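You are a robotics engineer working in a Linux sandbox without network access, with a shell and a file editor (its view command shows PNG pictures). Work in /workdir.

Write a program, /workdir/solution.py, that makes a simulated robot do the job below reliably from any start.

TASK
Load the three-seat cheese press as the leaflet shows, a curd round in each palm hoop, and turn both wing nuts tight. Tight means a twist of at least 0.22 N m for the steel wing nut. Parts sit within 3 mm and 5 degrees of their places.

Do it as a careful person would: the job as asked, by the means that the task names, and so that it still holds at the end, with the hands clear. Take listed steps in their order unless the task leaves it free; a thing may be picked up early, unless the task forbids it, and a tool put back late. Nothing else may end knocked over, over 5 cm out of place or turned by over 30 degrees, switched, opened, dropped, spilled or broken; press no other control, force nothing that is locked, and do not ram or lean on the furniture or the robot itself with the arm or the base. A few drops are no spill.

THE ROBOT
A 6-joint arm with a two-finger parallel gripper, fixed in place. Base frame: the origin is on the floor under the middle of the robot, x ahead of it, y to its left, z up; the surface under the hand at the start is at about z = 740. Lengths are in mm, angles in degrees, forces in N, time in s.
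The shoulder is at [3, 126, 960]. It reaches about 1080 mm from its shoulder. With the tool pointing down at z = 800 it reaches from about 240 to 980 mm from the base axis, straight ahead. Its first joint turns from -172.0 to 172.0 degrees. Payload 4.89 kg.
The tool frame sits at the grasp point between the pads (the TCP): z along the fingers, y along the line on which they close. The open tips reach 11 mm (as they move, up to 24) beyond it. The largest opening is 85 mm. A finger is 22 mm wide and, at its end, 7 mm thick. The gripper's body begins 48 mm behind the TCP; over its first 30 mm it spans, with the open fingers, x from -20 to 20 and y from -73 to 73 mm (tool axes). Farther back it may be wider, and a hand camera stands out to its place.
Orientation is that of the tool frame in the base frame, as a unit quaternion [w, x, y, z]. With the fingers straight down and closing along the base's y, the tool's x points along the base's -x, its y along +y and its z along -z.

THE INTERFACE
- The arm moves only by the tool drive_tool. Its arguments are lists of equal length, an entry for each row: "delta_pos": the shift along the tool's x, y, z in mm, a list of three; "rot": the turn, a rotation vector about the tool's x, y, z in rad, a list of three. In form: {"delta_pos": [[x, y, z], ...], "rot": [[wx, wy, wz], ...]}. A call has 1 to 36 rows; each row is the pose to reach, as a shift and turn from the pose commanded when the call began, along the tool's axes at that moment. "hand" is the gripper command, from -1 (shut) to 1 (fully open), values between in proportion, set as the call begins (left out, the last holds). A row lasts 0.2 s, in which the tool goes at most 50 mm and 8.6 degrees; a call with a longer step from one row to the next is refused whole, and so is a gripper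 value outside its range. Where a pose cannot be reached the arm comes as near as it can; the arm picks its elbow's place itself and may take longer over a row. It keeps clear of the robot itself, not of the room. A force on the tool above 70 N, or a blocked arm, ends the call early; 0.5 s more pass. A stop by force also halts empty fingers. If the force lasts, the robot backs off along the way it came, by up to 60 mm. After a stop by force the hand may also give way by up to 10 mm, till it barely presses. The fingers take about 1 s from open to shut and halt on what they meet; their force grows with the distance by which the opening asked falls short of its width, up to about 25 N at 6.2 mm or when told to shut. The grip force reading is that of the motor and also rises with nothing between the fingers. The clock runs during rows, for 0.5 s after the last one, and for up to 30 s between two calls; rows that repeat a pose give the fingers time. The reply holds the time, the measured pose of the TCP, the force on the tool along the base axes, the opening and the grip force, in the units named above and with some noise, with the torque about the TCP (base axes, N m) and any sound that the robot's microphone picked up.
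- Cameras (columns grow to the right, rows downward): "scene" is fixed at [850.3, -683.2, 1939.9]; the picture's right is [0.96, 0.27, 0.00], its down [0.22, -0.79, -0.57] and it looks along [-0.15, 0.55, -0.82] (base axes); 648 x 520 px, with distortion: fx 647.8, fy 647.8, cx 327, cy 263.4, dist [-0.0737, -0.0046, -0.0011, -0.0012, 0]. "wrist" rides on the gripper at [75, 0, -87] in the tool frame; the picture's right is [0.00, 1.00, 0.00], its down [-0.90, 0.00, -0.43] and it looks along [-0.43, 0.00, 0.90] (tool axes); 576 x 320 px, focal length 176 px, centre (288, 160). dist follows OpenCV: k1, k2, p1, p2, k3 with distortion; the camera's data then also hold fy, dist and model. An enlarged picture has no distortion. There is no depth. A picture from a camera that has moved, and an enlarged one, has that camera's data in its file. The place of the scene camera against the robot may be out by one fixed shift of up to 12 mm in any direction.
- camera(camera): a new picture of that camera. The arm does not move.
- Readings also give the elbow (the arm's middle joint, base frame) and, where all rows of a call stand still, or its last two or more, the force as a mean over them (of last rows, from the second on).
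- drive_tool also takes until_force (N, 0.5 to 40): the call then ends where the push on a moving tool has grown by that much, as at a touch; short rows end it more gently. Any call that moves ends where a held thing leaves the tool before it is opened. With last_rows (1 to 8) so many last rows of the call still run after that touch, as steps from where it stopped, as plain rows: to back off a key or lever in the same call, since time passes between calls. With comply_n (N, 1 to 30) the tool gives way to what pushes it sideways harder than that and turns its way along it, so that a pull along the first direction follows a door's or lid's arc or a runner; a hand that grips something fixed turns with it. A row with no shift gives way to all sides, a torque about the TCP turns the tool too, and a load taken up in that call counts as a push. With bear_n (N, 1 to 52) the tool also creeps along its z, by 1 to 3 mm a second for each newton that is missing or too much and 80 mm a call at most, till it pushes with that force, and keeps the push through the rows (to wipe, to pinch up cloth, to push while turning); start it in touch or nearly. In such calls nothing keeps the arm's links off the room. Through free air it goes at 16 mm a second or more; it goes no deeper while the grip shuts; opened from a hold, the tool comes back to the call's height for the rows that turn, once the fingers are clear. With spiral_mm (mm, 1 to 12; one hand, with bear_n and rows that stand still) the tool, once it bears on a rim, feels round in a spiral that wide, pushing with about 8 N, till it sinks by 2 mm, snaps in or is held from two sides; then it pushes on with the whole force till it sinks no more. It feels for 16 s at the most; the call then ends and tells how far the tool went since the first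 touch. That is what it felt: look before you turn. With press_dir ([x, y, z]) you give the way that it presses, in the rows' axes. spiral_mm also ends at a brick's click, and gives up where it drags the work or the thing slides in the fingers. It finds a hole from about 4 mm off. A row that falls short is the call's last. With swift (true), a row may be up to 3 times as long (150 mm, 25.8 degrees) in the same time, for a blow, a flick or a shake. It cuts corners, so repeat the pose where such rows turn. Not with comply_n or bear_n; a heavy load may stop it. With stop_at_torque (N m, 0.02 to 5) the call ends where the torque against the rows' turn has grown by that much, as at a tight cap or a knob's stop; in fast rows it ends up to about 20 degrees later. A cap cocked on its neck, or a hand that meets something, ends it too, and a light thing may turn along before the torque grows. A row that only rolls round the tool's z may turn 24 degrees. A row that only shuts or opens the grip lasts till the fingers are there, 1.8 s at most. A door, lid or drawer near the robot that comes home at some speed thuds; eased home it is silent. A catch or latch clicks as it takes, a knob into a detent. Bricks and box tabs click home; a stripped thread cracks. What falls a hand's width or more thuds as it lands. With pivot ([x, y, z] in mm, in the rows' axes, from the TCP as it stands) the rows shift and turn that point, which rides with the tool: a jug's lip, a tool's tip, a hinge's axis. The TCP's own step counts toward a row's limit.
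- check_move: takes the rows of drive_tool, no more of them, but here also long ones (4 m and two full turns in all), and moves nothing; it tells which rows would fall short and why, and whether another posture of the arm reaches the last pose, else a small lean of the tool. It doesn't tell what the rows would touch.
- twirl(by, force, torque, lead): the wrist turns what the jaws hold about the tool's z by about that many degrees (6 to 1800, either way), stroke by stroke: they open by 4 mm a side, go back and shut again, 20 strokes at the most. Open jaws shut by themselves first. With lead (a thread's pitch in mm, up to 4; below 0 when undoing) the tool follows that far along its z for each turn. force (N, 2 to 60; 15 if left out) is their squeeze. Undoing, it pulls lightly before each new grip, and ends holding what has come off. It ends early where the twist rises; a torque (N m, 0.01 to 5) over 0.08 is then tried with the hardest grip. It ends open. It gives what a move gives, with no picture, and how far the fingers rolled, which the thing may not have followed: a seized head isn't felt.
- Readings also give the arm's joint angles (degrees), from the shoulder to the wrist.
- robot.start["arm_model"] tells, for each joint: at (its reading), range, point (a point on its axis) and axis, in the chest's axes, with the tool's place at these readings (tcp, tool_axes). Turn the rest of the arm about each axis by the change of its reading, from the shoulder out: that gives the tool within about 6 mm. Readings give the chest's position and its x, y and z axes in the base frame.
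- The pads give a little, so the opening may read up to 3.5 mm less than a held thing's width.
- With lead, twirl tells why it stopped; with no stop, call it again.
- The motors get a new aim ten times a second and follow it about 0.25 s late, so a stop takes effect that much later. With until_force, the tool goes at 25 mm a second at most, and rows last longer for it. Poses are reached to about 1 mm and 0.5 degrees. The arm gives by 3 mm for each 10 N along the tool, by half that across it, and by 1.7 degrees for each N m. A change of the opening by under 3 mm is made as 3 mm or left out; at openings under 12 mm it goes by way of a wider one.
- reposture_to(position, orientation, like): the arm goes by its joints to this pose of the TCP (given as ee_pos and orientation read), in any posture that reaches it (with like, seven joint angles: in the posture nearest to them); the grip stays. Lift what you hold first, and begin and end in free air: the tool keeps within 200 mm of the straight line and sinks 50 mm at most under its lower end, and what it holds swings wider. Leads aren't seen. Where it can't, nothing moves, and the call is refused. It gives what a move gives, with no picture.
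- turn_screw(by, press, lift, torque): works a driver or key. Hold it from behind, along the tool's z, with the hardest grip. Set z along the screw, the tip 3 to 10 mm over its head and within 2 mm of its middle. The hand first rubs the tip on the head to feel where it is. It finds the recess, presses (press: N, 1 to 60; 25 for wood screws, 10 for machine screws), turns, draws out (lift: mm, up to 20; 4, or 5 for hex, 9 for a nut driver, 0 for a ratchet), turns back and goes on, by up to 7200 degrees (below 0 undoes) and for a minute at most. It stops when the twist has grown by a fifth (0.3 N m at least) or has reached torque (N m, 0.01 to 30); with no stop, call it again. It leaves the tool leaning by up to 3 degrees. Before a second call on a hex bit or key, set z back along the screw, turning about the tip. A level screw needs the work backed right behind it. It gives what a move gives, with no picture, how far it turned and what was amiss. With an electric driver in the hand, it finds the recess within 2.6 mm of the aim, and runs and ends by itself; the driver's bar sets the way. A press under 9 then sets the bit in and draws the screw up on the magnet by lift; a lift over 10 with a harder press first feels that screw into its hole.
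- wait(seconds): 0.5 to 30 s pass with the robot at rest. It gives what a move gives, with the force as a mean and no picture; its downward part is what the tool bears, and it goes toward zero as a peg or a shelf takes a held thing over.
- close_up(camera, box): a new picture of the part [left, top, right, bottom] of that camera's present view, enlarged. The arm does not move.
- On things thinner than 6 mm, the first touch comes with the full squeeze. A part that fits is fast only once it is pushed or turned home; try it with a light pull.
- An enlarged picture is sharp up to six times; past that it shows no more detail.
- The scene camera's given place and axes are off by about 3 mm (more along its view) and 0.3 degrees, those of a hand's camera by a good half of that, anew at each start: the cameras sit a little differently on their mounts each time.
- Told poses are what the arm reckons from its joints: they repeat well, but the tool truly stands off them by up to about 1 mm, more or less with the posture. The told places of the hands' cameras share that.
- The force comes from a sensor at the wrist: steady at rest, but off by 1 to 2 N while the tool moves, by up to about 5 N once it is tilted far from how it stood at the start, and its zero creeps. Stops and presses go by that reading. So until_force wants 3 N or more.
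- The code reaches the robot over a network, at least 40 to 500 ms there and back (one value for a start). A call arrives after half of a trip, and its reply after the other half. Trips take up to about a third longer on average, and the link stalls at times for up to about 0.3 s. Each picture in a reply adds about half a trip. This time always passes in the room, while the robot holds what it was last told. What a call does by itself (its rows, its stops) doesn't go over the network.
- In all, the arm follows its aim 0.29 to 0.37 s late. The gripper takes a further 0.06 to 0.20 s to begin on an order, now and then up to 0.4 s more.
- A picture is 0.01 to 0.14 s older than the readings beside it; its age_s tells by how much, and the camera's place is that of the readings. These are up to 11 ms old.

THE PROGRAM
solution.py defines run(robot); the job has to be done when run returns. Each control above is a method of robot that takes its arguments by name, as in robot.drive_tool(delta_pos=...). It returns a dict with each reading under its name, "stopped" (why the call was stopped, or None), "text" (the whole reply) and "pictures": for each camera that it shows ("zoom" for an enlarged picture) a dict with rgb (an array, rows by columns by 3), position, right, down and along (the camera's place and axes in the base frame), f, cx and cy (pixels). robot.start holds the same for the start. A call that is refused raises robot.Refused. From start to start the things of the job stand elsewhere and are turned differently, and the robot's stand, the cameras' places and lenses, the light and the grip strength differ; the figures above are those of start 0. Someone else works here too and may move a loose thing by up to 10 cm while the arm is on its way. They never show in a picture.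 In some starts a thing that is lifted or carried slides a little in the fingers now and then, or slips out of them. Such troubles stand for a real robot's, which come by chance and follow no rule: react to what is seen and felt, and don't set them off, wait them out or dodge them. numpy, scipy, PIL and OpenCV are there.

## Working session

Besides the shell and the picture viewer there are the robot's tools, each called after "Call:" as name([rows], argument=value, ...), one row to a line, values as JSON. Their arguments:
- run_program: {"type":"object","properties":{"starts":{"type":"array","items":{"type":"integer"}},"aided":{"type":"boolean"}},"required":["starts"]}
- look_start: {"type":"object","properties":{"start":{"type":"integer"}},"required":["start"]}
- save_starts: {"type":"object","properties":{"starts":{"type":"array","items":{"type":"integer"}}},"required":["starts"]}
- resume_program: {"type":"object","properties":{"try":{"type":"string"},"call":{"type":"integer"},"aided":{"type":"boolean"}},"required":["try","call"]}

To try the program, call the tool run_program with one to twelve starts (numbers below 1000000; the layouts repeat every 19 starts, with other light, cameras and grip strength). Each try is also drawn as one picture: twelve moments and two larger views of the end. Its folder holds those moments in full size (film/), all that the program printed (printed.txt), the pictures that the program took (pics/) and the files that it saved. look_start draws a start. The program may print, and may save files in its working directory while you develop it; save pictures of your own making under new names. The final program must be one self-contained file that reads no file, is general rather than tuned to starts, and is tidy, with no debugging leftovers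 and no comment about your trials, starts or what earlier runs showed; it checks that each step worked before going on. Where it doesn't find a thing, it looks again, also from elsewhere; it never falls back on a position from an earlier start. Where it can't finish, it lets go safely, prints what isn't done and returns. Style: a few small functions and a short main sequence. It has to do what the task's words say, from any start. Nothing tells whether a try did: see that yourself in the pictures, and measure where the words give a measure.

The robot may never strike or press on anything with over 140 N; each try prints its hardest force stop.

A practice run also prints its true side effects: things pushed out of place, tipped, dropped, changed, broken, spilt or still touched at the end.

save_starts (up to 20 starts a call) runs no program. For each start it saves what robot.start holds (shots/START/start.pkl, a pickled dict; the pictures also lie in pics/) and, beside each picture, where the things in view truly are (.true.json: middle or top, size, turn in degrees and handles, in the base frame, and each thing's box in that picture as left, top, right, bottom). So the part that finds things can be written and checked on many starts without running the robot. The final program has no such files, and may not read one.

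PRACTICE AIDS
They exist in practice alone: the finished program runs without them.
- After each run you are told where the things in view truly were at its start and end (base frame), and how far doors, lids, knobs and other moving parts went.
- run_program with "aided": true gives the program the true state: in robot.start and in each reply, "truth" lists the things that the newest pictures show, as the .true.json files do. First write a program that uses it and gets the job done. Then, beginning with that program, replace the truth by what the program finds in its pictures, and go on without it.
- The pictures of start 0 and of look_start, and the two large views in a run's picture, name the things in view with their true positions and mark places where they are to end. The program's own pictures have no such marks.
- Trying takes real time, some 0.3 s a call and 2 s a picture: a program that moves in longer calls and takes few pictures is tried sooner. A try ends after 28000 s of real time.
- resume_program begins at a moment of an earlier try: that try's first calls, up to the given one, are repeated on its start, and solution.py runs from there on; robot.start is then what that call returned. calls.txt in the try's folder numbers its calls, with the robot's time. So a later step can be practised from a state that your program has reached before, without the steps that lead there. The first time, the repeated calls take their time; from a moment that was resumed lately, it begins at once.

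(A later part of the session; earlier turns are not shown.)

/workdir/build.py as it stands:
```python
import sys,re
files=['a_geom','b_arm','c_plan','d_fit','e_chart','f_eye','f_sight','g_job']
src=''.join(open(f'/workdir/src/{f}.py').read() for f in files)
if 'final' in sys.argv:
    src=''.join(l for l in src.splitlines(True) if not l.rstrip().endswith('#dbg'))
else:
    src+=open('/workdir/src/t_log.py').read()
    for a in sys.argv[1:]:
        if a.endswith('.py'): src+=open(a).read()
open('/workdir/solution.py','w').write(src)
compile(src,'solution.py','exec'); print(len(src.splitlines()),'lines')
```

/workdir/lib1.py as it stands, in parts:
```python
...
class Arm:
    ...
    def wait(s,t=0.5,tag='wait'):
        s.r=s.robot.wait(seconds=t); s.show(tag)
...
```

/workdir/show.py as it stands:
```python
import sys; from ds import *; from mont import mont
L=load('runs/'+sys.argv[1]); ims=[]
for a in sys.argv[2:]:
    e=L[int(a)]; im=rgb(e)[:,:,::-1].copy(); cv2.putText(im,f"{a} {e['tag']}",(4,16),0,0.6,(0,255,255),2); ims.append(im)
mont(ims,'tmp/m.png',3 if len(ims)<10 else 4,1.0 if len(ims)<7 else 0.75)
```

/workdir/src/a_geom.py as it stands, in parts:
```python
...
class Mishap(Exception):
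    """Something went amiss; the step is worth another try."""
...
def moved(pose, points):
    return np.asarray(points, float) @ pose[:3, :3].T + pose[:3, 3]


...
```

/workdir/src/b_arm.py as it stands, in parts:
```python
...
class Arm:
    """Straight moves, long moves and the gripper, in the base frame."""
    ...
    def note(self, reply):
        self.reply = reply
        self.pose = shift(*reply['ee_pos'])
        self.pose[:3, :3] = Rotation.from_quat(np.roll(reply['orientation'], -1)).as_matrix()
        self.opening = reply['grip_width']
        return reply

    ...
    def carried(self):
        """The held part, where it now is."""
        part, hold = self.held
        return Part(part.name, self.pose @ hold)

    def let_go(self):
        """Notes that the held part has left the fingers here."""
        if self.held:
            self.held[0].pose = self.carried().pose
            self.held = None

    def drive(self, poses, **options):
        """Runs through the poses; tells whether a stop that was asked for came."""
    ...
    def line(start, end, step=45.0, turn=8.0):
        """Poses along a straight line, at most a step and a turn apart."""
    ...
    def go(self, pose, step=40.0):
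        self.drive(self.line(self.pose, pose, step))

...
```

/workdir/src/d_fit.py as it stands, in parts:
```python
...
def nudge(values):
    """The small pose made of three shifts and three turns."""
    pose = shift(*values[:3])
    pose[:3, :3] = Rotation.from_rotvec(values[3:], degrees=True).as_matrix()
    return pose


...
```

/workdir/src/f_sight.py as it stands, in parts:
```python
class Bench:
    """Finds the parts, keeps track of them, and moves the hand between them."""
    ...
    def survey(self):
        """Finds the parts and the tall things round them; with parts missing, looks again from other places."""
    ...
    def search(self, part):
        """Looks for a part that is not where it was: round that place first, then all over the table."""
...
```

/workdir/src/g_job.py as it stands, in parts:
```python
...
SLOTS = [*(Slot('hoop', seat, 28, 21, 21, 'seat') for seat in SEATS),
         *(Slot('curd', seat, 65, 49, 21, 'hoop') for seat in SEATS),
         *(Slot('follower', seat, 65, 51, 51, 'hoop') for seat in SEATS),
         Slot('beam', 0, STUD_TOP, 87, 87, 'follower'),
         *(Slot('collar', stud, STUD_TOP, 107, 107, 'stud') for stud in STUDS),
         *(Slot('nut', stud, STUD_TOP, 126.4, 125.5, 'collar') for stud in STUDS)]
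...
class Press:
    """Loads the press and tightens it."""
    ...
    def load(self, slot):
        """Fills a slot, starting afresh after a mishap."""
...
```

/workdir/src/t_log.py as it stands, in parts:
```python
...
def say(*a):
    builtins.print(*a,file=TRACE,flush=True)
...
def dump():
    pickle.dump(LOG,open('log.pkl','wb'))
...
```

```bash
cd /workdir; cat > storm.py <<'E'

_follow = Arm.follow
_state = {'count': {}, 'slot': None, 'rng': None}
def follow(self, route, pose, step=42.0, opening=0):
    rng, slot = _state['rng'], _state['slot']
    if self.held and _state['count'].get(slot, 0) < 2 and rng.random() < 0.5:
        rows = []
        drive, self.drive = self.drive, lambda poses, **o: rows.extend(poses)
        _follow(self, route, pose, step, opening)
        self.drive = drive
        k = int(1 + rng.exponential(7)) if rng.random() < 0.75 else rng.integers(1, len(rows))
        if k < len(rows):
            _state['count'][slot] = _state['count'].get(slot, 0) + 1
            lean = nudge([0, 0, 0, *rng.normal(0, 1.5 if self.held[0].name == 'beam' else 7, 2), 0])
            self.drive(rows[:k] + self.line(rows[k - 1], rows[k - 1] @ lean))
            say('  DROPPED', self.held[0].name, np.round(self.carried().pose[:3, 3]))
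            with suppress(Exception):
                self.note(self.robot.drive_tool(delta_pos=[[0, 0, 0]] * 2, rot=[[0, 0, 0]] * 2, hand=min(self.opening + 14, 85) / 42.5 - 1))
            self.let_go()
            self.go(rows[k - 1])
            self.note(self.robot.wait(seconds=1))
            raise Mishap('dropped for practice')
    _follow(self, route, pose, step, opening)
Arm.follow = follow

def run(robot):
    np.set_printoptions(suppress=True)
    _state['rng'] = np.random.default_rng(int(robot.start['pictures']['wrist']['rgb'].sum()))
    bench = Bench(Arm(robot)); press = Press(bench)
    global print
    print = lambda *a: None if 'practice' in str(a) else builtins.print(*a)
    try:
        bench.survey()
        for slot in SLOTS:
            _state['slot'] = slot
            press.load(slot)
        print('loaded; drops', sum(_state['count'].values()))
    except (Trouble, Mishap) as trouble:
        print('Stopped', trouble, slot, 'drops', sum(_state['count'].values()))
    finally:
        dump()
E
python build.py storm.py
```

```text
1607 lines
```

Call:
run_program(starts=[200,201,202,203,204,205,206,207], aided=true)

```text
start 200: the program ran to its end; ended at 1262 s after 498 calls; force stops 0; side effects: none; picture: runs/037_start200/film.png
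truly, at the start (base frame, mm): three-seat press bed middle [456.0, 153.0, 805.0], turned -130.0 degrees; plaited palm hoop middle [957.0, 122.0, 762.0], turned -115.0 degrees; fresh curd round middle [259.0, 282.0, 755.0], turned 78.0 degrees; beech follower middle [687.0, -69.0, 758.0], turned -76.0 degrees; plaited palm hoop middle [859.0, -220.0, 762.0], turned -28.0 degrees; fresh curd round middle [401.0, 284.0, 762.0], turned -67.0 degrees; beech follower middle [615.0, 56.0, 758.0], turned -118.0 degrees; plaited palm hoop middle [1016.0, 4.0, 762.0], turned -67.0 degrees; fresh curd round middle [227.0, 458.0, 755.0], turned 136.0 degrees; beech follower middle [882.0, -69.0, 758.0], turned 129.0 degrees; dark press beam middle [730.0, 174.0, 750.0], turned -50.0 degrees; brass collar middle [702.0, 296.0, 746.0], turned -62.0 degrees; brass collar middle [526.0, 381.0, 746.0], turned 11.0 degrees; steel wing nut middle [428.0, 533.0, 747.0], turned 21.0 degrees; steel wing nut middle [486.0, 433.0, 747.0], turned 125.0 degrees; white draining board middle [378.0, 378.0, 745.0], turned -45.0 degrees
truly, at the end (base frame, mm): three-seat press bed middle [456.0, 154.0, 805.0], turned -130.0 degrees; plaited palm hoop middle [456.0, 155.0, 783.0], turned -49.0 degrees; beech follower middle [457.0, 155.0, 809.0], turned 50.0 degrees; plaited palm hoop middle [405.0, 93.0, 783.0], turned 37.0 degrees; beech follower middle [406.0, 93.0, 809.0], turned -21.0 degrees; plaited palm hoop middle [507.0, 216.0, 783.0], turned -123.0 degrees; beech follower middle [507.0, 216.0, 809.0], turned -171.0 degrees; dark press beam middle [456.0, 154.0, 837.0], turned -130.0 degrees; brass collar middle [373.0, 54.0, 853.0], turned -35.0 degrees; brass collar middle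 [540.0, 254.0, 853.0], turned 31.0 degrees; steel wing nut middle [373.0, 54.0, 877.0], turned 175.0 degrees; steel wing nut middle [539.0, 254.0, 878.0], turned 23.0 degrees; white draining board middle [378.0, 378.0, 745.0], turned -45.0 degrees; press leaflet middle [751.0, 479.0, 873.0], turned -43.0 degrees
Trying again: a part has slipped
Trying again: a part has slipped
Trying again: the fingers missed a nut
loaded; drops 13

start 201: the program ran to its end; ended at 1260 s after 487 calls; force stops 0; side effects: none; picture: runs/037_start201/film.png
truly, at the start (base frame, mm): three-seat press bed middle [574.0, 90.0, 805.0], turned -179.0 degrees; plaited palm hoop middle [902.0, 94.0, 762.0], turned 21.0 degrees; fresh curd round middle [590.0, 509.0, 755.0], turned 84.0 degrees; beech follower middle [991.0, 212.0, 758.0], turned -103.0 degrees; plaited palm hoop middle [845.0, -169.0, 762.0], turned -23.0 degrees; fresh curd round middle [320.0, 624.0, 755.0], turned 145.0 degrees; beech follower middle [781.0, -44.0, 758.0], turned -101.0 degrees; plaited palm hoop middle [1059.0, 92.0, 762.0], turned 83.0 degrees; fresh curd round middle [370.0, 198.0, 755.0], turned 154.0 degrees; beech follower middle [912.0, -86.0, 758.0], turned 126.0 degrees; dark press beam middle [732.0, 250.0, 750.0], turned -47.0 degrees; brass collar middle [329.0, 376.0, 746.0], turned 160.0 degrees; brass collar middle [486.0, 557.0, 746.0], turned -67.0 degrees; steel wing nut middle [438.0, 596.0, 747.0], turned 88.0 degrees; steel wing nut middle [253.0, 451.0, 747.0], turned -15.0 degrees
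truly, at the end (base frame, mm): three-seat press bed middle [575.0, 91.0, 805.0], turned -179.0 degrees; plaited palm hoop middle [495.0, 89.0, 783.0], turned 21.0 degrees; beech follower middle [656.0, 93.0, 809.0], turned -95.0 degrees; plaited palm hoop middle [575.0, 91.0, 783.0], turned -3.0 degrees; beech follower middle [496.0, 90.0, 809.0], turned -84.0 degrees; plaited palm hoop middle [655.0, 93.0, 783.0], turned 79.0 degrees; beech follower middle [575.0, 90.0, 809.0], turned 142.0 degrees; dark press beam middle [575.0, 92.0, 837.0], turned 1.0 degrees; brass collar middle [445.0, 89.0, 853.0], turned 132.0 degrees; brass collar middle [706.0, 93.0, 853.0], turned -96.0 degrees; steel wing nut middle [445.0, 89.0, 877.0], turned -177.0 degrees; steel wing nut middle [705.0, 93.0, 878.0], turned -174.0 degrees; press leaflet middle [850.0, 502.0, 873.0], turned -44.0 degrees
Trying again: a part has slipped
Trying again: a part has slipped
Trying again: a part has slipped
loaded; drops 14

start 202: the program ran to its end; ended at 1005 s after 424 calls; force stops 0; side effects: none; picture: runs/037_start202/film.png
truly, at the start (base frame, mm): three-seat press bed middle [493.0, 169.0, 805.0], turned 134.0 degrees; plaited palm hoop middle [681.0, 182.0, 762.0], turned -49.0 degrees; fresh curd round middle [228.0, 557.0, 755.0], turned 12.0 degrees; beech follower middle [699.0, -217.0, 758.0], turned -91.0 degrees; plaited palm hoop middle [923.0, -160.0, 762.0], turned 128.0 degrees; fresh curd round middle [376.0, 581.0, 755.0], turned 109.0 degrees; beech follower middle [837.0, 172.0, 758.0], turned 8.0 degrees; plaited palm hoop middle [947.0, -13.0, 762.0], turned 127.0 degrees; fresh curd round middle [216.0, 269.0, 755.0],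 turned 36.0 degrees; beech follower middle [710.0, 56.0, 758.0], turned -60.0 degrees; dark press beam middle [552.0, 440.0, 750.0], turned -47.0 degrees; brass collar middle [669.0, 282.0, 746.0], turned 111.0 degrees; brass collar middle [507.0, 386.0, 746.0], turned -53.0 degrees; steel wing nut middle [592.0, 252.0, 747.0], turned -161.0 degrees; steel wing nut middle [411.0, 480.0, 747.0], turned 151.0 degrees
truly, at the end (base frame, mm): three-seat press bed middle [492.0, 170.0, 805.0], turned 134.0 degrees; plaited palm hoop middle [547.0, 112.0, 783.0], turned -81.0 degrees; beech follower middle [436.0, 229.0, 809.0], turned -107.0 degrees; plaited palm hoop middle [492.0, 170.0, 783.0], turned 119.0 degrees; beech follower middle [492.0, 171.0, 809.0], turned -38.0 degrees; plaited palm hoop middle [436.0, 228.0, 783.0], turned 85.0 degrees; beech follower middle [547.0, 113.0, 809.0], turned -92.0 degrees; dark press beam middle [492.0, 170.0, 837.0], turned -46.0 degrees; brass collar middle [582.0, 76.0, 853.0], turned 51.0 degrees; brass collar middle [403.0, 264.0, 853.0], turned -126.0 degrees; steel wing nut middle [581.0, 76.0, 878.0], turned 4.0 degrees; steel wing nut middle [402.0, 264.0, 877.0], turned 30.0 degrees; white draining board middle [343.0, 414.0, 745.0], turned -45.0 degrees; press leaflet middle [744.0, 521.0, 873.0], turned -41.0 degrees
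Trying again: a part has slipped
Trying again: a part has slipped
loaded; drops 10

start 203: the program ran to its end; ended at 778 s after 370 calls; force stops 0; side effects: none; picture: runs/037_start203/film.png
truly, at the start (base frame, mm): three-seat press bed middle [414.0, -222.0, 805.0], turned 2.0 degrees; plaited palm hoop middle [542.0, -460.0, 762.0], turned -16.0 degrees; fresh curd round middle [389.0, 72.0, 755.0], turned -178.0 degrees; beech follower middle [434.0, -642.0, 758.0], turned 157.0 degrees; plaited palm hoop middle [412.0, -399.0, 762.0], turned -54.0 degrees; fresh curd round middle [670.0, -48.0, 755.0], turned 73.0 degrees; beech follower middle [636.0, -585.0, 758.0], turned -7.0 degrees; plaited palm hoop middle [676.0, -321.0, 762.0], turned -179.0 degrees; fresh curd round middle [559.0, 61.0, 765.0], turned 2.0 degrees; beech follower middle [696.0, -498.0, 758.0], turned 146.0 degrees; dark press beam middle [602.0, -170.0, 750.0], turned -89.0 degrees; brass collar middle [712.0, 123.0, 746.0], turned -96.0 degrees; brass collar middle [547.0, -101.0, 746.0], turned 90.0 degrees; steel wing nut middle [666.0, 258.0, 747.0], turned 17.0 degrees; steel wing nut middle [610.0, 184.0, 747.0], turned 13.0 degrees
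truly, at the end (base frame, mm): three-seat press bed middle [414.0, -222.0, 805.0], turned 2.0 degrees; plaited palm hoop middle [414.0, -221.0, 783.0], turned 34.0 degrees; beech follower middle [414.0, -221.0, 809.0], turned -140.0 degrees; plaited palm hoop middle [334.0, -225.0, 783.0], turned 10.0 degrees; beech follower middle [334.0, -225.0, 809.0], turned 75.0 degrees; plaited palm hoop middle [494.0, -218.0, 783.0], turned -146.0 degrees; fresh curd round middle [493.0, -218.0, 776.0], turned -57.0 degrees; beech follower middle [494.0, -217.0, 809.0], turned -167.0 degrees; dark press beam middle [415.0, -222.0, 837.0], turned -177.0 degrees; brass collar middle [544.0, -215.0, 853.0], turned -93.0 degrees; brass collar middle [284.0, -227.0, 853.0], turned -172.0 degrees; steel wing nut middle [544.0, -216.0, 877.0], turned 151.0 degrees; steel wing nut middle [284.0, -227.0, 878.0], turned 120.0 degrees; press leaflet middle [850.0, -174.0, 873.0], turned -81.0 degrees; white draining board middle [522.0, 55.0, 745.0], turned -91.0 degrees
loaded; drops 11

start 204: the program ran to its end; ended at 474 s after 188 calls; force stops 0; side effects: none; picture: runs/037_start204/film.png
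truly, at the start (base frame, mm): three-seat press bed middle [647.0, 148.0, 805.0], turned -45.0 degrees; plaited palm hoop middle [480.0, 84.0, 762.0], turned -120.0 degrees; fresh curd round middle [639.0, 478.0, 755.0], turned 113.0 degrees; beech follower middle [550.0, 9.0, 758.0], turned 0.0 degrees; plaited palm hoop middle [972.0, 63.0, 762.0], turned 112.0 degrees; fresh curd round middle [405.0, 556.0, 755.0], turned 124.0 degrees; beech follower middle [799.0, -172.0, 758.0], turned 15.0 degrees; plaited palm hoop middle [1020.0, -110.0, 762.0], turned 50.0 degrees; beech follower middle [612.0, -93.0, 758.0], turned -146.0 degrees; dark press beam middle [726.0, 209.0, 750.0], turned -49.0 degrees; brass collar middle [593.0, 411.0, 746.0], turned -160.0 degrees; brass collar middle [519.0, 477.0, 746.0], turned -125.0 degrees; steel wing nut middle [690.0, 365.0, 747.0], turned -52.0 degrees; steel wing nut middle [389.0, 253.0, 747.0], turned 174.0 degrees
truly, at the end (base frame, mm): three-seat press bed middle [647.0, 147.0, 805.0], turned -45.0 degrees; plaited palm hoop middle [703.0, 91.0, 783.0], turned -166.0 degrees; fresh curd round middle [703.0, 91.0, 808.0], turned 98.0 degrees; beech follower middle [550.0, 9.0, 758.0], turned 0.0 degrees; plaited palm hoop middle [648.0, 147.0, 783.0], turned 68.0 degrees; fresh curd round middle [405.0, 556.0, 755.0], turned 124.0 degrees; beech follower middle [799.0, -172.0, 758.0], turned 15.0 degrees; plaited palm hoop middle [591.0, 204.0, 783.0], turned 11.0 degrees; fresh curd round middle [304.0, 465.0, 755.0], turned 57.0 degrees; beech follower middle [612.0, -93.0, 758.0], turned -146.0 degrees; dark press beam middle [726.0, 209.0, 750.0], turned -49.0 degrees; brass collar middle [593.0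, 411.0, 746.0], turned -160.0 degrees; brass collar middle [519.0, 477.0, 746.0], turned -125.0 degrees; steel wing nut middle [690.0, 365.0, 747.0], turned -52.0 degrees; steel wing nut middle [389.0, 253.0, 747.0], turned 174.0 degrees
Trying again: the fingers missed a hoop
Stopped a curd is lost Slot(name='curd', along=-80.0, rim=65, release=49, rest=21, under='hoop') drops 2

start 205: the program ran to its end; ended at 1457 s after 551 calls; force stops 0; side effects: none; picture: runs/037_start205/film.png
truly, at the start (base frame, mm): three-seat press bed middle [558.0, 299.0, 805.0], turned -44.0 degrees; plaited palm hoop middle [701.0, -89.0, 762.0], turned 124.0 degrees; fresh curd round middle [355.0, 432.0, 765.0], turned 65.0 degrees; beech follower middle [773.0, 179.0, 758.0], turned -128.0 degrees; plaited palm hoop middle [567.0, 112.0, 762.0], turned 81.0 degrees; fresh curd round middle [348.0, 721.0, 755.0], turned -170.0 degrees; beech follower middle [827.0, 120.0, 758.0], turned -58.0 degrees; plaited palm hoop middle [631.0, 20.0, 762.0], turned 42.0 degrees; fresh curd round middle [431.0, 213.0, 755.0], turned 26.0 degrees; beech follower middle [965.0, 260.0, 758.0], turned 138.0 degrees; dark press beam middle [628.0, 363.0, 750.0], turned -46.0 degrees; brass collar middle [469.0, 646.0, 746.0], turned -15.0 degrees; brass collar middle [615.0, 480.0, 746.0], turned 18.0 degrees; steel wing nut middle [523.0, 527.0, 747.0], turned 69.0 degrees; steel wing nut middle [378.0, 278.0, 747.0], turned 65.0 degrees
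truly, at the end (base frame, mm): three-seat press bed middle [557.0, 298.0, 805.0], turned -43.0 degrees; plaited palm hoop middle [500.0, 352.0, 783.0], turned 107.0 degrees; beech follower middle [616.0, 244.0, 809.0], turned -172.0 degrees; plaited palm hoop middle [616.0, 243.0, 783.0], turned -27.0 degrees; beech follower middle [500.0, 353.0, 809.0], turned -139.0 degrees; plaited palm hoop middle [557.0, 297.0, 783.0], turned 14.0 degrees; beech follower middle [558.0, 297.0, 809.0], turned 80.0 degrees; dark press beam middle [557.0, 298.0, 837.0], turned -43.0 degrees; brass collar middle [462.0, 387.0, 853.0], turned -105.0 degrees; brass collar middle [652.0, 208.0, 853.0], turned -114.0 degrees; steel wing nut middle [463.0, 387.0, 878.0], turned -140.0 degrees; steel wing nut middle [652.0, 209.0, 877.0], turned -163.0 degrees; white draining board middle [294.0, 484.0, 745.0], turned -48.0 degrees; press leaflet middle [817.0, 515.0, 873.0], turned -37.0 degrees
Trying again: the fingers missed a curd
Trying again: a part has slipped
Trying again: a part has slipped
Trying again: a part has slipped
Trying again: a part has slipped
Trying again: a part has slipped
Trying again: a part has slipped
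Trying again: a part has slipped
Trying again: a part has slipped
loaded; drops 13

start 206: the program ran to its end; ended at 1047 s after 442 calls; force stops 0; side effects: none; picture: runs/037_start206/film.png
truly, at the start (base frame, mm): three-seat press bed middle [368.0, -383.0, 805.0], turned 0.0 degrees; plaited palm hoop middle [499.0, -211.0, 762.0], turned 177.0 degrees; fresh curd round middle [363.0, -214.0, 755.0], turned 166.0 degrees; beech follower middle [554.0, -509.0, 758.0], turned 152.0 degrees; plaited palm hoop middle [443.0, -581.0, 762.0], turned -158.0 degrees; fresh curd round middle [594.0, 95.0, 755.0], turned -38.0 degrees; beech follower middle [418.0, -724.0, 758.0], turned 158.0 degrees; plaited palm hoop middle [571.0, -775.0, 762.0], turned -120.0 degrees; fresh curd round middle [656.0, -84.0, 755.0], turned 149.0 degrees; beech follower middle [695.0, -707.0, 758.0], turned -110.0 degrees; dark press beam middle [605.0, -300.0, 750.0], turned -90.0 degrees; brass collar middle [726.0, -36.0, 746.0], turned 119.0 degrees; brass collar middle [469.0, 153.0, 746.0], turned -175.0 degrees; steel wing nut middle [663.0, -199.0, 747.0], turned -122.0 degrees; steel wing nut middle [291.0, -37.0, 747.0], turned -146.0 degrees; white draining board middle [485.0, 0.0, 745.0], turned -90.0 degrees
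truly, at the end (base frame, mm): three-seat press bed middle [367.0, -382.0, 805.0], turned 0.0 degrees; plaited palm hoop middle [287.0, -381.0, 783.0], turned 127.0 degrees; beech follower middle [287.0, -381.0, 809.0], turned -17.0 degrees; plaited palm hoop middle [368.0, -383.0, 783.0], turned -85.0 degrees; beech follower middle [367.0, -382.0, 809.0], turned -105.0 degrees; plaited palm hoop middle [446.0, -382.0, 783.0], turned -60.0 degrees; beech follower middle [447.0, -383.0, 809.0], turned 29.0 degrees; dark press beam middle [367.0, -382.0, 837.0], turned 0.0 degrees; brass collar middle [237.0, -382.0, 853.0], turned 172.0 degrees; brass collar middle [497.0, -382.0, 853.0], turned -127.0 degrees; steel wing nut middle [237.0, -382.0, 878.0], turned -74.0 degrees; steel wing nut middle [284.0, -85.0, 753.0], turned -164.0 degrees; white draining board middle [485.0, 0.0, 745.0], turned -90.0 degrees
Trying again: the fingers missed a nut
Trying again: the fingers missed a nut
Trying again: the fingers missed a nut
Trying again: the fingers missed a nut
Trying again: the fingers missed a nut
Trying again: the fingers missed a nut
Trying again: the fingers missed a nut
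Trying again: the fingers missed a nut
Stopped a nut is not in its place Slot(name='nut', along=130.0, rim=129.3, release=126.4, rest=125.5, under='collar') drops 12

start 207: the program ran to its end; ended at 981 s after 403 calls; force stops 0; side effects: none; picture: runs/037_start207/film.png
truly, at the start (base frame, mm): three-seat press bed middle [503.0, -201.0, 805.0], turned -96.0 degrees; plaited palm hoop middle [539.0, -413.0, 762.0], turned -97.0 degrees; fresh curd round middle [387.0, 128.0, 755.0], turned 97.0 degrees; beech follower middle [307.0, -341.0, 758.0], turned 59.0 degrees; plaited palm hoop middle [655.0, -537.0, 762.0], turned -93.0 degrees; fresh curd round middle [603.0, 0.0, 755.0], turned 91.0 degrees; beech follower middle [256.0, -468.0, 758.0], turned 167.0 degrees; plaited palm hoop middle [447.0, -549.0, 762.0], turned -29.0 degrees; fresh curd round middle [437.0, 291.0, 755.0], turned -136.0 degrees; beech follower middle [349.0, -195.0, 758.0], turned 17.0 degrees; dark press beam middle [653.0, -239.0, 750.0], turned 100.0 degrees; brass collar middle [603.0, 73.0, 746.0], turned 2.0 degrees; brass collar middle [618.0, 130.0, 746.0], turned 135.0 degrees; steel wing nut middle [694.0, 45.0, 747.0], turned -98.0 degrees; steel wing nut middle [653.0, 226.0, 747.0], turned -39.0 degrees; white draining board middle [485.0, 100.0, 745.0], turned -90.0 degrees
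truly, at the end (base frame, mm): three-seat press bed middle [503.0, -201.0, 805.0], turned -95.0 degrees; plaited palm hoop middle [511.0, -122.0, 783.0], turned 65.0 degrees; beech follower middle [503.0, -202.0, 809.0], turned 39.0 degrees; plaited palm hoop middle [496.0, -281.0, 783.0], turned 36.0 degrees; beech follower middle [510.0, -122.0, 809.0], turned 161.0 degrees; plaited palm hoop middle [503.0, -202.0, 783.0], turned -64.0 degrees; beech follower middle [497.0, -281.0, 809.0], turned -17.0 degrees; dark press beam middle [504.0, -201.0, 837.0], turned 85.0 degrees; brass collar middle [491.0, -331.0, 853.0], turned -98.0 degrees; brass collar middle [516.0, -73.0, 853.0], turned 39.0 degrees; steel wing nut middle [516.0, -72.0, 878.0], turned 164.0 degrees; steel wing nut middle [491.0, -331.0, 877.0], turned 139.0 degrees; white draining board middle [485.0, 100.0, 745.0], turned -90.0 degrees; press leaflet middle [858.0, -274.0, 873.0], turned -81.0 degrees
loaded; drops 10
```

```bash
cd /workdir; ls runs | tail -9; echo; grep -v '^    t=\|travel cost' runs/037_start204/trace.txt | tail -42 | cut -c1-170
```

```text
036_start110
037_start200
037_start201
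037_start202
037_start203
037_start204
037_start205
037_start206
037_start207

  grasp curd [639. 478. 779.] merit 10.0 room 18 slant 0 roll 1 opening 66
  DROPPED curd [750. 269. 798.]
  MISHAP dropped for practice
  grasp curd [749. 263. 837.] merit 9.0 room 51 slant 0 roll -91 opening 66
    pic 35 far curd
  look curd 0.6 [729.9 262.3 751.5] tilt 16 moved 20.0 ERR [ 0.8 -0.1  1. ] ttilt 37 dyaw 
  grasp curd [719. 261. 790.] merit 8.8 room 9 slant 0 roll -6 opening 66
    pic 36 far curd
  look curd 0.58 [725.  267.9 749.6] tilt 26 moved 7.5 ERR [ 0.3 -0.6 -1.9] ttilt 37 dyaw 
  grasp curd [726. 251. 785.] merit 3.2 room 4 slant 0 roll -89 opening 66
    pic 37 under hoop
  shows hoop 0.66
    pic 38 held curd
  held curd 0.58 [ 0.7 -0.4 -0.4] 0.4 ERR [ 0.4 -0.7 -1.3] ttilt 55 dyaw 
  placed curd high 3.1
    pic 39 over bed
  bed 0.83 [-0.3  0. ] -0.02 ERR [ 0.4 -0.   0. ] ttilt 0 dyaw 0
    pic 40 done curd
  seated face 0.26 [1.2 2.9] 0.0 free [1.4 3.8 0.6] 1.9 ERR [  2.3   2.4 -32. ] ttilt 56 dyaw 
  grasp curd [704.  90. 832.] merit 9.0 room 9 slant 0 roll -11 opening 66
    pic 41 far curd
  look curd 0.32 [703.   90.4 793.9] tilt 4 moved 0.8 ERR [-0.9 -0.4  0.9] ttilt 56 dyaw 
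  search curd [704.  90. 792.]
    pic 42 search curd
    pic 43 search curd
    pic 44 survey
    pic 45 survey
    pic 46 survey
    pic 47 survey
    pic 48 survey
    pic 49 survey
    pic 50 survey
    pic 51 survey
    pic 52 survey
    pic 53 survey
    pic 54 survey
    pic 55 survey
    pic 56 survey
    pic 57 survey
    pic 58 survey
    pic 59 survey
    pic 60 survey
```

```bash
cd /workdir; grep -v '^    t=\|travel cost' runs/037_start206/trace.txt | tail -48 | cut -c1-170; echo; tail -32 runs/037_start206/trace.txt | grep '^    t=' | cut -c1-200 | head -14
```

```text
  grasp nut [318. -79. 765.] merit -3.9 room 41 slant 58 roll -14 opening 62
    pic 92 far nut
  look nut 0.59 [313.5 -52.8 750.2] tilt 103 moved 0.5 ERR [0.3 0.2 0.4] ttilt 103 dyaw -1
  grasp nut [318. -79. 765.] merit -3.5 room 41 slant 58 roll -14 opening 62
  skim touched -2.0
  aside [374. -80. 742.] tilt 13 merit 0
  DROPPED nut [291. -69. 775.]
  MISHAP dropped for practice
  grasp nut [301. -93. 793.] merit 1.5 room 47 slant 23 roll -6 opening 62
    pic 93 far nut
  look nut 0.56 [284.3 -84.8 740. ] tilt 0 moved 17.3 ERR [ 0.3  0.2 -0.5] ttilt 0 dyaw 0
  grasp nut [288. -84. 782.] merit 1.1 room 56 slant 20 roll 52 opening 20.5
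  MISHAP the fingers missed a nut
  grasp nut [294. -82. 781.] merit 0.4 room 35 slant 45 roll 32 opening 20.5
    pic 94 far nut
  look nut 0.75 [284.1 -84.6 740. ] tilt 0 moved 0.3 ERR [ 0.1  0.4 -0.5] ttilt 0 dyaw 0
  grasp nut [294. -82. 781.] merit 0.2 room 35 slant 45 roll 31 opening 20.5
  MISHAP the fingers missed a nut
  grasp nut [288. -84. 782.] merit 0.1 room 56 slant 20 roll -130 opening 20.5
    pic 95 far nut
  look nut 0.7 [284.2 -84.9 740. ] tilt 0 moved 0.3 ERR [ 0.2  0.1 -0.5] ttilt 0 dyaw 0
  grasp nut [288. -84. 782.] merit 0.8 room 56 slant 20 roll -130 opening 20.5
  MISHAP the fingers missed a nut
  grasp nut [294. -82. 781.] merit -0.6 room 24 slant 45 roll -149 opening 20.5
    pic 96 far nut
  look nut 0.69 [284.1 -84.9 740. ] tilt 0 moved 0.1 ERR [ 0.1  0.1 -0.5] ttilt 0 dyaw 0
  grasp nut [294. -82. 781.] merit -0.7 room 24 slant 45 roll -149 opening 20.5
  MISHAP the fingers missed a nut
  grasp nut [288. -84. 782.] merit -2.2 room 56 slant 20 roll -130 opening 20.5
    pic 97 far nut
  look nut 0.7 [284.1 -84.8 740. ] tilt 0 moved 0.2 ERR [ 0.1  0.2 -0.5] ttilt 0 dyaw 0
  grasp nut [288. -84. 782.] merit -2.2 room 56 slant 20 roll -130 opening 20.5
  MISHAP the fingers missed a nut
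  grasp nut [288. -84. 782.] merit -2.2 room 56 slant 20 roll 50 opening 20.5
    pic 98 far nut
  look nut 0.76 [283.9 -84.7 740. ] tilt 0 moved 0.2 ERR [-0.1  0.3 -0.5] ttilt 0 dyaw 0
  grasp nut [288. -84. 782.] merit -1.6 room 56 slant 20 roll 50 opening 20.5
  MISHAP the fingers missed a nut
  grasp nut [294. -82. 781.] merit -2.6 room 35 slant 45 roll 31 opening 20.5
    pic 99 far nut
  look nut 0.76 [283.9 -84.7 740. ] tilt 0 moved 0.0 ERR [-0.1  0.3 -0.5] ttilt 0 dyaw 0
  grasp nut [293. -82. 781.] merit -2.8 room 35 slant 45 roll 31 opening 20.5
  MISHAP the fingers missed a nut
  grasp nut [293. -82. 781.] merit -4.3 room 25 slant 45 roll -149 opening 20.5
    pic 100 far nut
  look nut 0.69 [284.1 -85.  740. ] tilt 0 moved 0.4 ERR [ 0.1  0.  -0.5] ttilt 0 dyaw 0
  grasp nut [294. -82. 781.] merit -3.7 room 24 slant 45 roll -149 opening 20.5
  MISHAP the fingers missed a nut

    t=999.4 p=[288.4, -83.9, 782.2] e=[0.6, -0.3, -0.1] F=[-1.5, 0.3, -0.6] T=[-0.06, -0.14, 0.0] w=20.8 gf=0.1 q6=-50.5 {'until_force': 4.0}  
    t=1001.0 p=[288.4, -83.9, 782.2] e=[0.0, 0.0, 0.0] F=[-1.6, 0.5, -0.6] T=[-0.08, -0.17, 0.01] w=0.0 gf=34.3 q6=-50.5   
    t=1002.6 p=[288.4, -83.9, 782.2] e=[0.0, 0.0, 0.0] F=[-1.8, 0.5, -0.7] T=[-0.08, -0.17, 0.01] w=16.0 gf=0.1 q6=-50.5 16.0  
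    t=1004.4 p=[289.1, -83.9, 944.9] e=[0.7, -0.0, -0.1] F=[-1.9, 0.4, -1.6] T=[-0.09, -0.16, 0.03] w=16.0 gf=0.0 q6=-50.5   
    t=1007.0 p=[294.0, -98.9, 944.6] e=[0.1, -0.1, -0.4] F=[-0.2, -0.4, 0.0] T=[0.05, -0.03, 0.0] w=20.8 gf=0.0 q6=-70.7 {'hand': -0.5176470588235293}  
    t=1011.3 p=[292.9, -81.7, 826.2] e=[-0.6, 0.2, 0.7] F=[-3.5, 1.6, -2.0] T=[-0.21, -0.14, 0.16] w=20.8 gf=0.1 q6=-30.9 {'hand': -0.5176470588235293}  
    t=1015.7 p=[293.6, -82.5, 780.3] e=[0.1, -0.6, -0.2] F=[-3.2, 1.6, -1.9] T=[-0.2, -0.13, 0.15] w=20.8 gf=0.0 q6=-31.5 {'until_force': 4.0}  
    t=1017.3 p=[293.6, -82.5, 780.3] e=[0.0, 0.0, 0.0] F=[-3.3, 1.5, -2.0] T=[-0.21, -0.14, 0.16] w=0.0 gf=34.8 q6=-31.5   
    t=1018.9 p=[293.6, -82.5, 780.3] e=[0.0, 0.0, 0.0] F=[-3.4, 1.4, -1.9] T=[-0.19, -0.15, 0.13] w=16.0 gf=0.0 q6=-31.5 16.0  
    t=1020.7 p=[294.1, -81.4, 945.2] e=[0.5, 1.1, 0.2] F=[-3.4, 1.8, -2.1] T=[-0.22, -0.13, 0.16] w=16.0 gf=0.1 q6=-31.4   
    t=1029.0 p=[326.2, -131.4, 945.0] e=[0.2, -0.5, 0.0] F=[-1.3, 0.5, -0.4] T=[-0.08, -0.14, -0.02] w=20.8 gf=0.1 q6=70.9 {'hand': -0.5176470588235293}  
    t=1033.0 p=[294.0, -98.6, 943.8] e=[0.1, 0.2, -1.2] F=[-0.1, -0.6, 0.3] T=[0.07, -0.02, -0.01] w=20.8 gf=0.0 q6=109.3 {'hand': -0.5176470588235293}  
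    t=1037.7 p=[294.0, -82.9, 825.8] e=[0.3, -0.6, 0.3] F=[-3.6, 1.5, -2.0] T=[-0.2, -0.16, 0.17] w=20.8 gf=0.1 q6=149.5 {'hand': -0.5176470588235293}  
    t=1042.1 p=[293.7, -81.9, 780.9] e=[0.0, 0.4, 0.4] F=[-3.3, 1.6, -1.9] T=[-0.2, -0.14, 0.17] w=20.8 gf=0.0 q6=148.6 {'until_force': 4.0}  
```

```bash
cd /workdir; python show.py 037_start204 35 36 38 40 41 42 2>&1 | tail -2; grep -h 'held curd [0-9]' runs/03[2-7]_*/trace.txt | awk '{print $3}' | sort -n | awk '{a[NR]=$1} END{print NR, a[1],a[2],a[3],a[4],a[5],a[int(NR/10)],a[int(NR/2)]}'; grep -h 'look curd' runs/029_*/trace.txt runs/03[2-4]_*/trace.txt | grep -v 'tilt 0 moved' | cut -c1-120
```

```text
144 0.01 0.42 0.44 0.58 0.65 0.93 0.95
  look curd 0.8 [405.2 288.  747.3] tilt 21 moved 1.1 ERR [ 0.3  0.2 -0.7] ttilt 21 dyaw 
  look curd 0.06 [419.4 118.6 765. ] tilt 90 moved 33.1 ERR [ 96.4 -21.8  10. ] ttilt 0 dyaw 
  look curd 0.79 [336.4 435.1 747.9] tilt 18 moved 1.0 ERR [-0.2  0.1  1.2] ttilt 19 dyaw 
  look curd 0.8 [434.6 364.6 745.1] tilt 10 moved 2.0 ERR [-0.6  0.8 -2.1] ttilt 20 dyaw 
  look curd 0.82 [437.8 362.3 746. ] tilt 19 moved 0.6 ERR [ 0.6 -0.3 -1.8] ttilt 20 dyaw 
  look curd 0.78 [403.6 287.7 747. ] tilt 21 moved 0.4 ERR [-1.  -0.1 -1. ] ttilt 21 dyaw 
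  look curd 0.02 [623.3 -91.1 765. ] tilt 90 moved 32.5 ERR [  8.9 -88.2  10. ] ttilt 0 dyaw 
  look curd 0.11 [595.9 -13.  765. ] tilt 90 moved 25.2 ERR [ -3.5 -14.7  10. ] ttilt 0 dyaw 
  look curd 0.83 [243.5 543.2 745.6] tilt 9 moved 3.7 ERR [-1.1  1.  -0.6] ttilt 18 dyaw 
  look curd 0.04 [468.9 430.5 765. ] tilt 90 moved 13.8 ERR [-104.4   36.7   10. ] ttilt 0 dyaw 
  look curd 0.81 [335.8 435.4 746.5] tilt 18 moved 1.6 ERR [-0.7  0.2 -0.2] ttilt 19 dyaw 
  look curd 0.79 [438.3 362.8 747. ] tilt 21 moved 1.2 ERR [ 0.7  0.5 -1. ] ttilt 20 dyaw 
  look curd 0.31 [537.8 275.7 767.9] tilt 97 moved 8.9 ERR [ 44.5 -26.5   1.2] ttilt 0 dyaw 
  look curd 0.05 [ 388.3 -119.1  765. ] tilt 90 moved 24.1 ERR [  14.3 -191.6   10. ] ttilt 0 dyaw 
  look curd 0.05 [664.3 -74.3 765. ] tilt 90 moved 28.3 ERR [-17.1  48.4  10. ] ttilt 0 dyaw 
  look curd 0.79 [437.6 363.2 747.6] tilt 21 moved 1.4 
  look curd 0.75 [404.7 287.1 746.7] tilt 21 moved 0.8 
  look curd 0.06 [410.3  35.9 765. ] tilt 90 moved 42.3 
```

View /workdir/tmp/m.png

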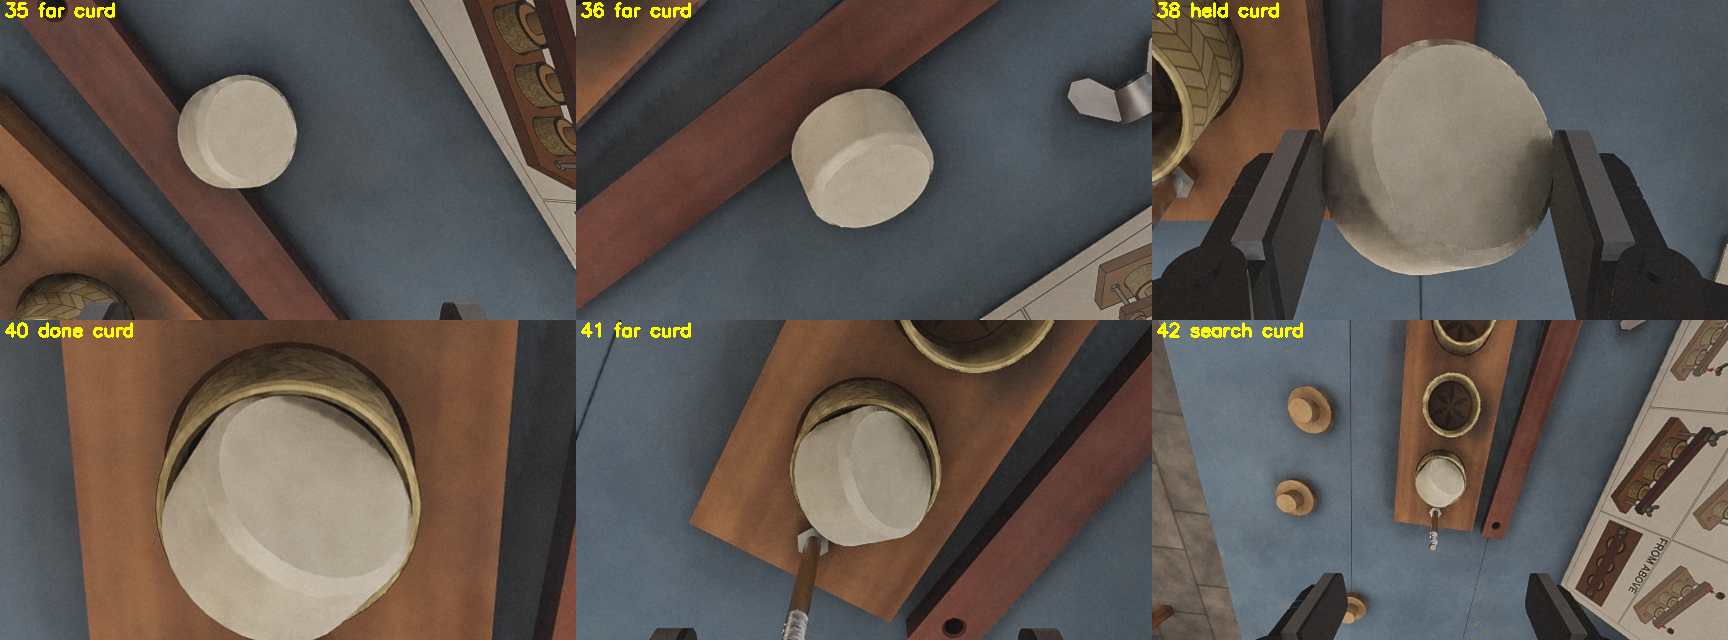

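```bash
cd /workdir; for p in hoop curd follower collar; do echo "== $p"; grep "  held $p " runs/029_*/trace.txt runs/03[0-7]_*/trace.txt | awk '{print $4, $0}' | sort -n | cut -d' ' -f2- | sed 's/trace.txt//' | head -9 | cut -c1-140;  grep -h "  held $p " runs/029_*/trace.txt runs/03[0-7]_*/trace.txt | awk '{print $3}' | sort -n | awk '{a[NR]=$1} END{print "n",NR,"p10",a[int(NR/10)],"median",a[int(NR/2)]}'; done
```

```text
== hoop
runs/034_start109/:  held hoop 0.5 [-0.2 -0.6 -0.7] 2.0 
runs/032_start22/:  held hoop 0.54 [-0.2 -0.  -1.7] 1.5 ERR [ 0.6 -0.2 -4.5] ttilt 0 dyaw 
runs/033_start64/:  held hoop 0.54 [0.1 0.5 5.2] 0.9 ERR [ 0.3 -0.1 -0.2] ttilt 0 dyaw 
runs/034_start109/:  held hoop 0.54 [-1.8 -0.8  3.3] 1.5 
runs/034_start64/:  held hoop 0.56 [-0.3  0.4 -0.1] 1.3 
runs/033_start41/:  held hoop 0.58 [-0.3 -0.2  0.3] 1.5 ERR [-0.5  0.3  0.1] ttilt 1 dyaw 
runs/033_start64/:  held hoop 0.58 [0.2 0.6 4.4] 2.0 ERR [ 0.3  0.4 -0.3] ttilt 1 dyaw 
runs/034_start64/:  held hoop 0.58 [ 1.   0.6 -0.1] 0.7 
runs/033_start64/:  held hoop 0.59 [ 0.3  0.5 -0.8] 0.6 ERR [0.2 0.4 1.4] ttilt 0 dyaw 
n 211 p10 0.62 median 0.68
== curd
runs/033_start70/:  held curd 0.01 [ 0.9 -0.2  3.7] 0.2 ERR [ -65.7 -197.3   73.6] ttilt 0 dyaw 
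runs/034_start102/:  held curd 0.42 [-1.3 -0.  -0.9] 1.7 
runs/035_start102/:  held curd 0.44 [ 0.1 -0.1  0.2] 0.9 ERR [ -0.1  -5.7 -11.6] ttilt 11 dyaw 
runs/037_start204/:  held curd 0.58 [ 0.7 -0.4 -0.4] 0.4 ERR [ 0.4 -0.7 -1.3] ttilt 55 dyaw 
runs/037_start202/:  held curd 0.65 [-1.8  0.1 -0.3] 0.3 ERR [ 0.6 -0.3 -1.1] ttilt 28 dyaw 
runs/030_start20/:  held curd 0.88 [-0.9  0.2  2. ] 0.4 ERR [-1.2  0.5 -1.1] ttilt 2 dyaw 
runs/030_start25/:  held curd 0.89 [-0.9  0.7  0.4] 0.8 ERR [0.4 0.3 0.1] ttilt 0 dyaw 
runs/029_start18/:  held curd 0.9 [0.2 0.  0.1] 1.1 ERR [-0.1 -0.4 -0.3] ttilt 0 dyaw 
runs/029_start9/:  held curd 0.9 [-2.  -0.6 -1. ] 2.7 ERR [-0.5 -0.1 -0.3] ttilt 10 dyaw 
n 208 p10 0.92 median 0.95
== follower
runs/030_start21/:  held follower 0.33 [ 1.6 -0.   5.2] 0.1 ERR [-0.6  0.3  3.3] ttilt 0 dyaw 
runs/034_start107/:  held follower 0.35 [1.7 0.1 5.2] 0.1 
runs/030_start46/:  held follower 0.67 [-0.4  0.5  0.1] 0.4 ERR [ 0.1  0.5 -0.1] ttilt 0 dyaw 
runs/034_start107/:  held follower 0.69 [-1.5  0.5  7.8] 1.9 
runs/029_start8/:  held follower 0.7 [-0.7  0.6  1.3] 1.1 ERR [ 0.3  0.2 -1.2] ttilt 1 dyaw 
runs/032_start27/:  held follower 0.72 [-1.1 -0.3  0.6] 0.1 ERR [ 1.3  0.3 -1. ] ttilt 0 dyaw 
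runs/034_start103/:  held follower 0.73 [0.3 0.1 1.4] 0.7 
runs/030_start27/:  held follower 0.74 [-1.  -0.2  0.4] 0.2 ERR [ 0.5 -0.1 -0.8] ttilt 1 dyaw 
runs/032_start46/:  held follower 0.75 [-0.4  0.6  0.8] 0.1 ERR [ 0.5  0.5 -0.4] ttilt 0 dyaw 
n 206 p10 0.78 median 0.84
== collar
runs/030_start25/:  held collar 0.82 [-1.1  0.5  0.8] 0.2 ERR [ 0.   0.  -0.3] ttilt 0 dyaw 
runs/034_start105/:  held collar 0.82 [ 0.4 -0.1  0.8] 0.8 
runs/029_start18/:  held collar 0.83 [ 0.8  0.3 -0.7] 0.8 ERR [-0.8 -0.3 -0.4] ttilt 1 dyaw 
runs/030_start21/:  held collar 0.83 [-0.6 -0.3  2.8] 1.5 ERR [ 0.  -1.2 -0.8] ttilt 1 dyaw 
runs/030_start62/:  held collar 0.83 [-0.7  0.4  0.6] 0.9 ERR [ 1.2  0.7 -0.6] ttilt 1 dyaw 
runs/032_start29/:  held collar 0.83 [ 0.   0.5 -0. ] 1.7 ERR [-0.2 -0.2 -0.6] ttilt 1 dyaw 
runs/032_start29/:  held collar 0.83 [-0.3  0.3 -0.1] 1.0 ERR [-0.5 -0.   0.5] ttilt 1 dyaw 
runs/034_start108/:  held collar 0.83 [ 0.  -0.3  0.6] 0.8 
runs/037_start203/:  held collar 0.83 [-0.4 -0.4  0.2] 1.0 ERR [-0.1 -0.3 -0.7] ttilt 180 dyaw 
n 126 p10 0.84 median 0.86
```

```bash
cd /workdir; grep -v '^    t=\|travel cost' runs/035_start102/trace.txt | grep -B9 -A6 'held curd 0.44' | cut -c1-150; echo; grep -v '^    t=\|travel cost' runs/037_start202/trace.txt | grep -B9 -A6 'held curd 0.65' | cut -c1-150; echo; grep -h '  look ' runs/037_*/trace.txt | awk '$3>0.4' | python3 -c "
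import sys,re
n=0
for l in sys.stdin:
    m=re.search(r'tilt (\d+) moved.*ERR \[(.*?)\] ttilt (\d+)',l)
    if not m: continue
    n+=1; t,e,tt=int(m[1]),[float(x) for x in m[2].split()],int(m[3])
    if min(abs(t-tt),abs(180-t-tt))>6 or max(map(abs,e))>3: print(l.rstrip())
print(n)"
```

```text
    pic 29 done curd
  seated face 1.0 [-1.4  0.5] -0.0 free [-1.4  0.5 -0. ] 0.1 ERR [ 0. -0.  0.] ttilt 0 dyaw 
  grasp curd [495. -26. 784.] merit 7.8 room 15 slant 0 roll -95 opening 66
    pic 30 far curd
  look curd 0.62 [492.7 -30.1 737.7] tilt 11 moved 0.8 ERR [  0.1  -2.9 -12.5] ttilt 0 dyaw 
  grasp curd [494. -37. 777.] merit 6.4 room 7 slant 0 roll -54 opening 66
    pic 31 under hoop
  shows hoop 0.6
    pic 32 held curd
  held curd 0.44 [ 0.1 -0.1  0.2] 0.9 ERR [ -0.1  -5.7 -11.6] ttilt 11 dyaw 
  placed curd high 0.4
    pic 33 over bed
  bed 0.86 [ 0.8 -0.5] -0.03 ERR [0.1 0.2 0. ] ttilt 0 dyaw 0
    pic 34 done curd
  seated face 0.97 [-0.5  0.9] -0.0 free [-0.5  1.1  0.4] 0.2 ERR [0.6 0.2 0. ] ttilt 0 dyaw 
  grasp curd [298. -45. 780.] merit 0.6 room 12 slant 20 roll -1 opening 66

    pic 35 far curd
  look curd 0.7 [574.4 361.  740. ] tilt 0 moved 17.5 ERR [ 1.4  2.  -9. ] ttilt 29 dyaw 
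  grasp curd [574. 361. 779.] merit 9.6 room 11 slant 0 roll 22 opening 66
    pic 36 far curd
  look curd 0.64 [572.8 358.8 747.3] tilt 1 moved 2.7 ERR [-0.5 -0.2 -1.7] ttilt 29 dyaw 
  grasp curd [573. 359. 787.] merit 9.8 room 14 slant 0 roll 22 opening 66
    pic 37 under hoop
  shows hoop 0.66
    pic 38 held curd
  held curd 0.65 [-1.8  0.1 -0.3] 0.3 ERR [ 0.6 -0.3 -1.1] ttilt 28 dyaw 
  placed curd high 3.0
    pic 39 over bed
  bed 0.81 [-0.4  0.2] -0.02 ERR [-0.3  1.4  0. ] ttilt 0 dyaw 0
    pic 40 done curd
  seated face 0.93 [-1.8 -0.7] -0.0 free [-2.  -0.6  0.6] 0.1 ERR [0.2 0.8 0. ] ttilt 0 dyaw 
  grasp curd [227. 558. 779.] merit 7.7 room 31 slant 0 roll 0 opening 66

  look hoop 0.48 [872.6  70.3 740. ] tilt 0 moved 25.7 ERR [0.6 4.3 0. ] ttilt 0 dyaw
  look curd 0.7 [574.4 361.  740. ] tilt 0 moved 17.5 ERR [ 1.4  2.  -9. ] ttilt 29 dyaw
  look curd 0.64 [572.8 358.8 747.3] tilt 1 moved 2.7 ERR [-0.5 -0.2 -1.7] ttilt 29 dyaw
  look beam 0.66 [571.9 312.5 740. ] tilt 0 moved 2.6 ERR [-1.1  0.5 -8. ] ttilt 5 dyaw 0
  look curd 0.6 [729.9 262.3 751.5] tilt 16 moved 20.0 ERR [ 0.8 -0.1  1. ] ttilt 37 dyaw
  look curd 0.58 [725.  267.9 749.6] tilt 26 moved 7.5 ERR [ 0.3 -0.6 -1.9] ttilt 37 dyaw
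  look follower 0.48 [ 586.4 -568.6  768.6] tilt 120 moved 19.8 ERR [-3.5 -3.7  1.6] ttilt 0 dyaw
  look nut 0.49 [ 657.6 -154.9  741.4] tilt 96 moved 22.5 ERR [ 0.7 -1.4 -7. ] ttilt 103 dyaw -1
262
```

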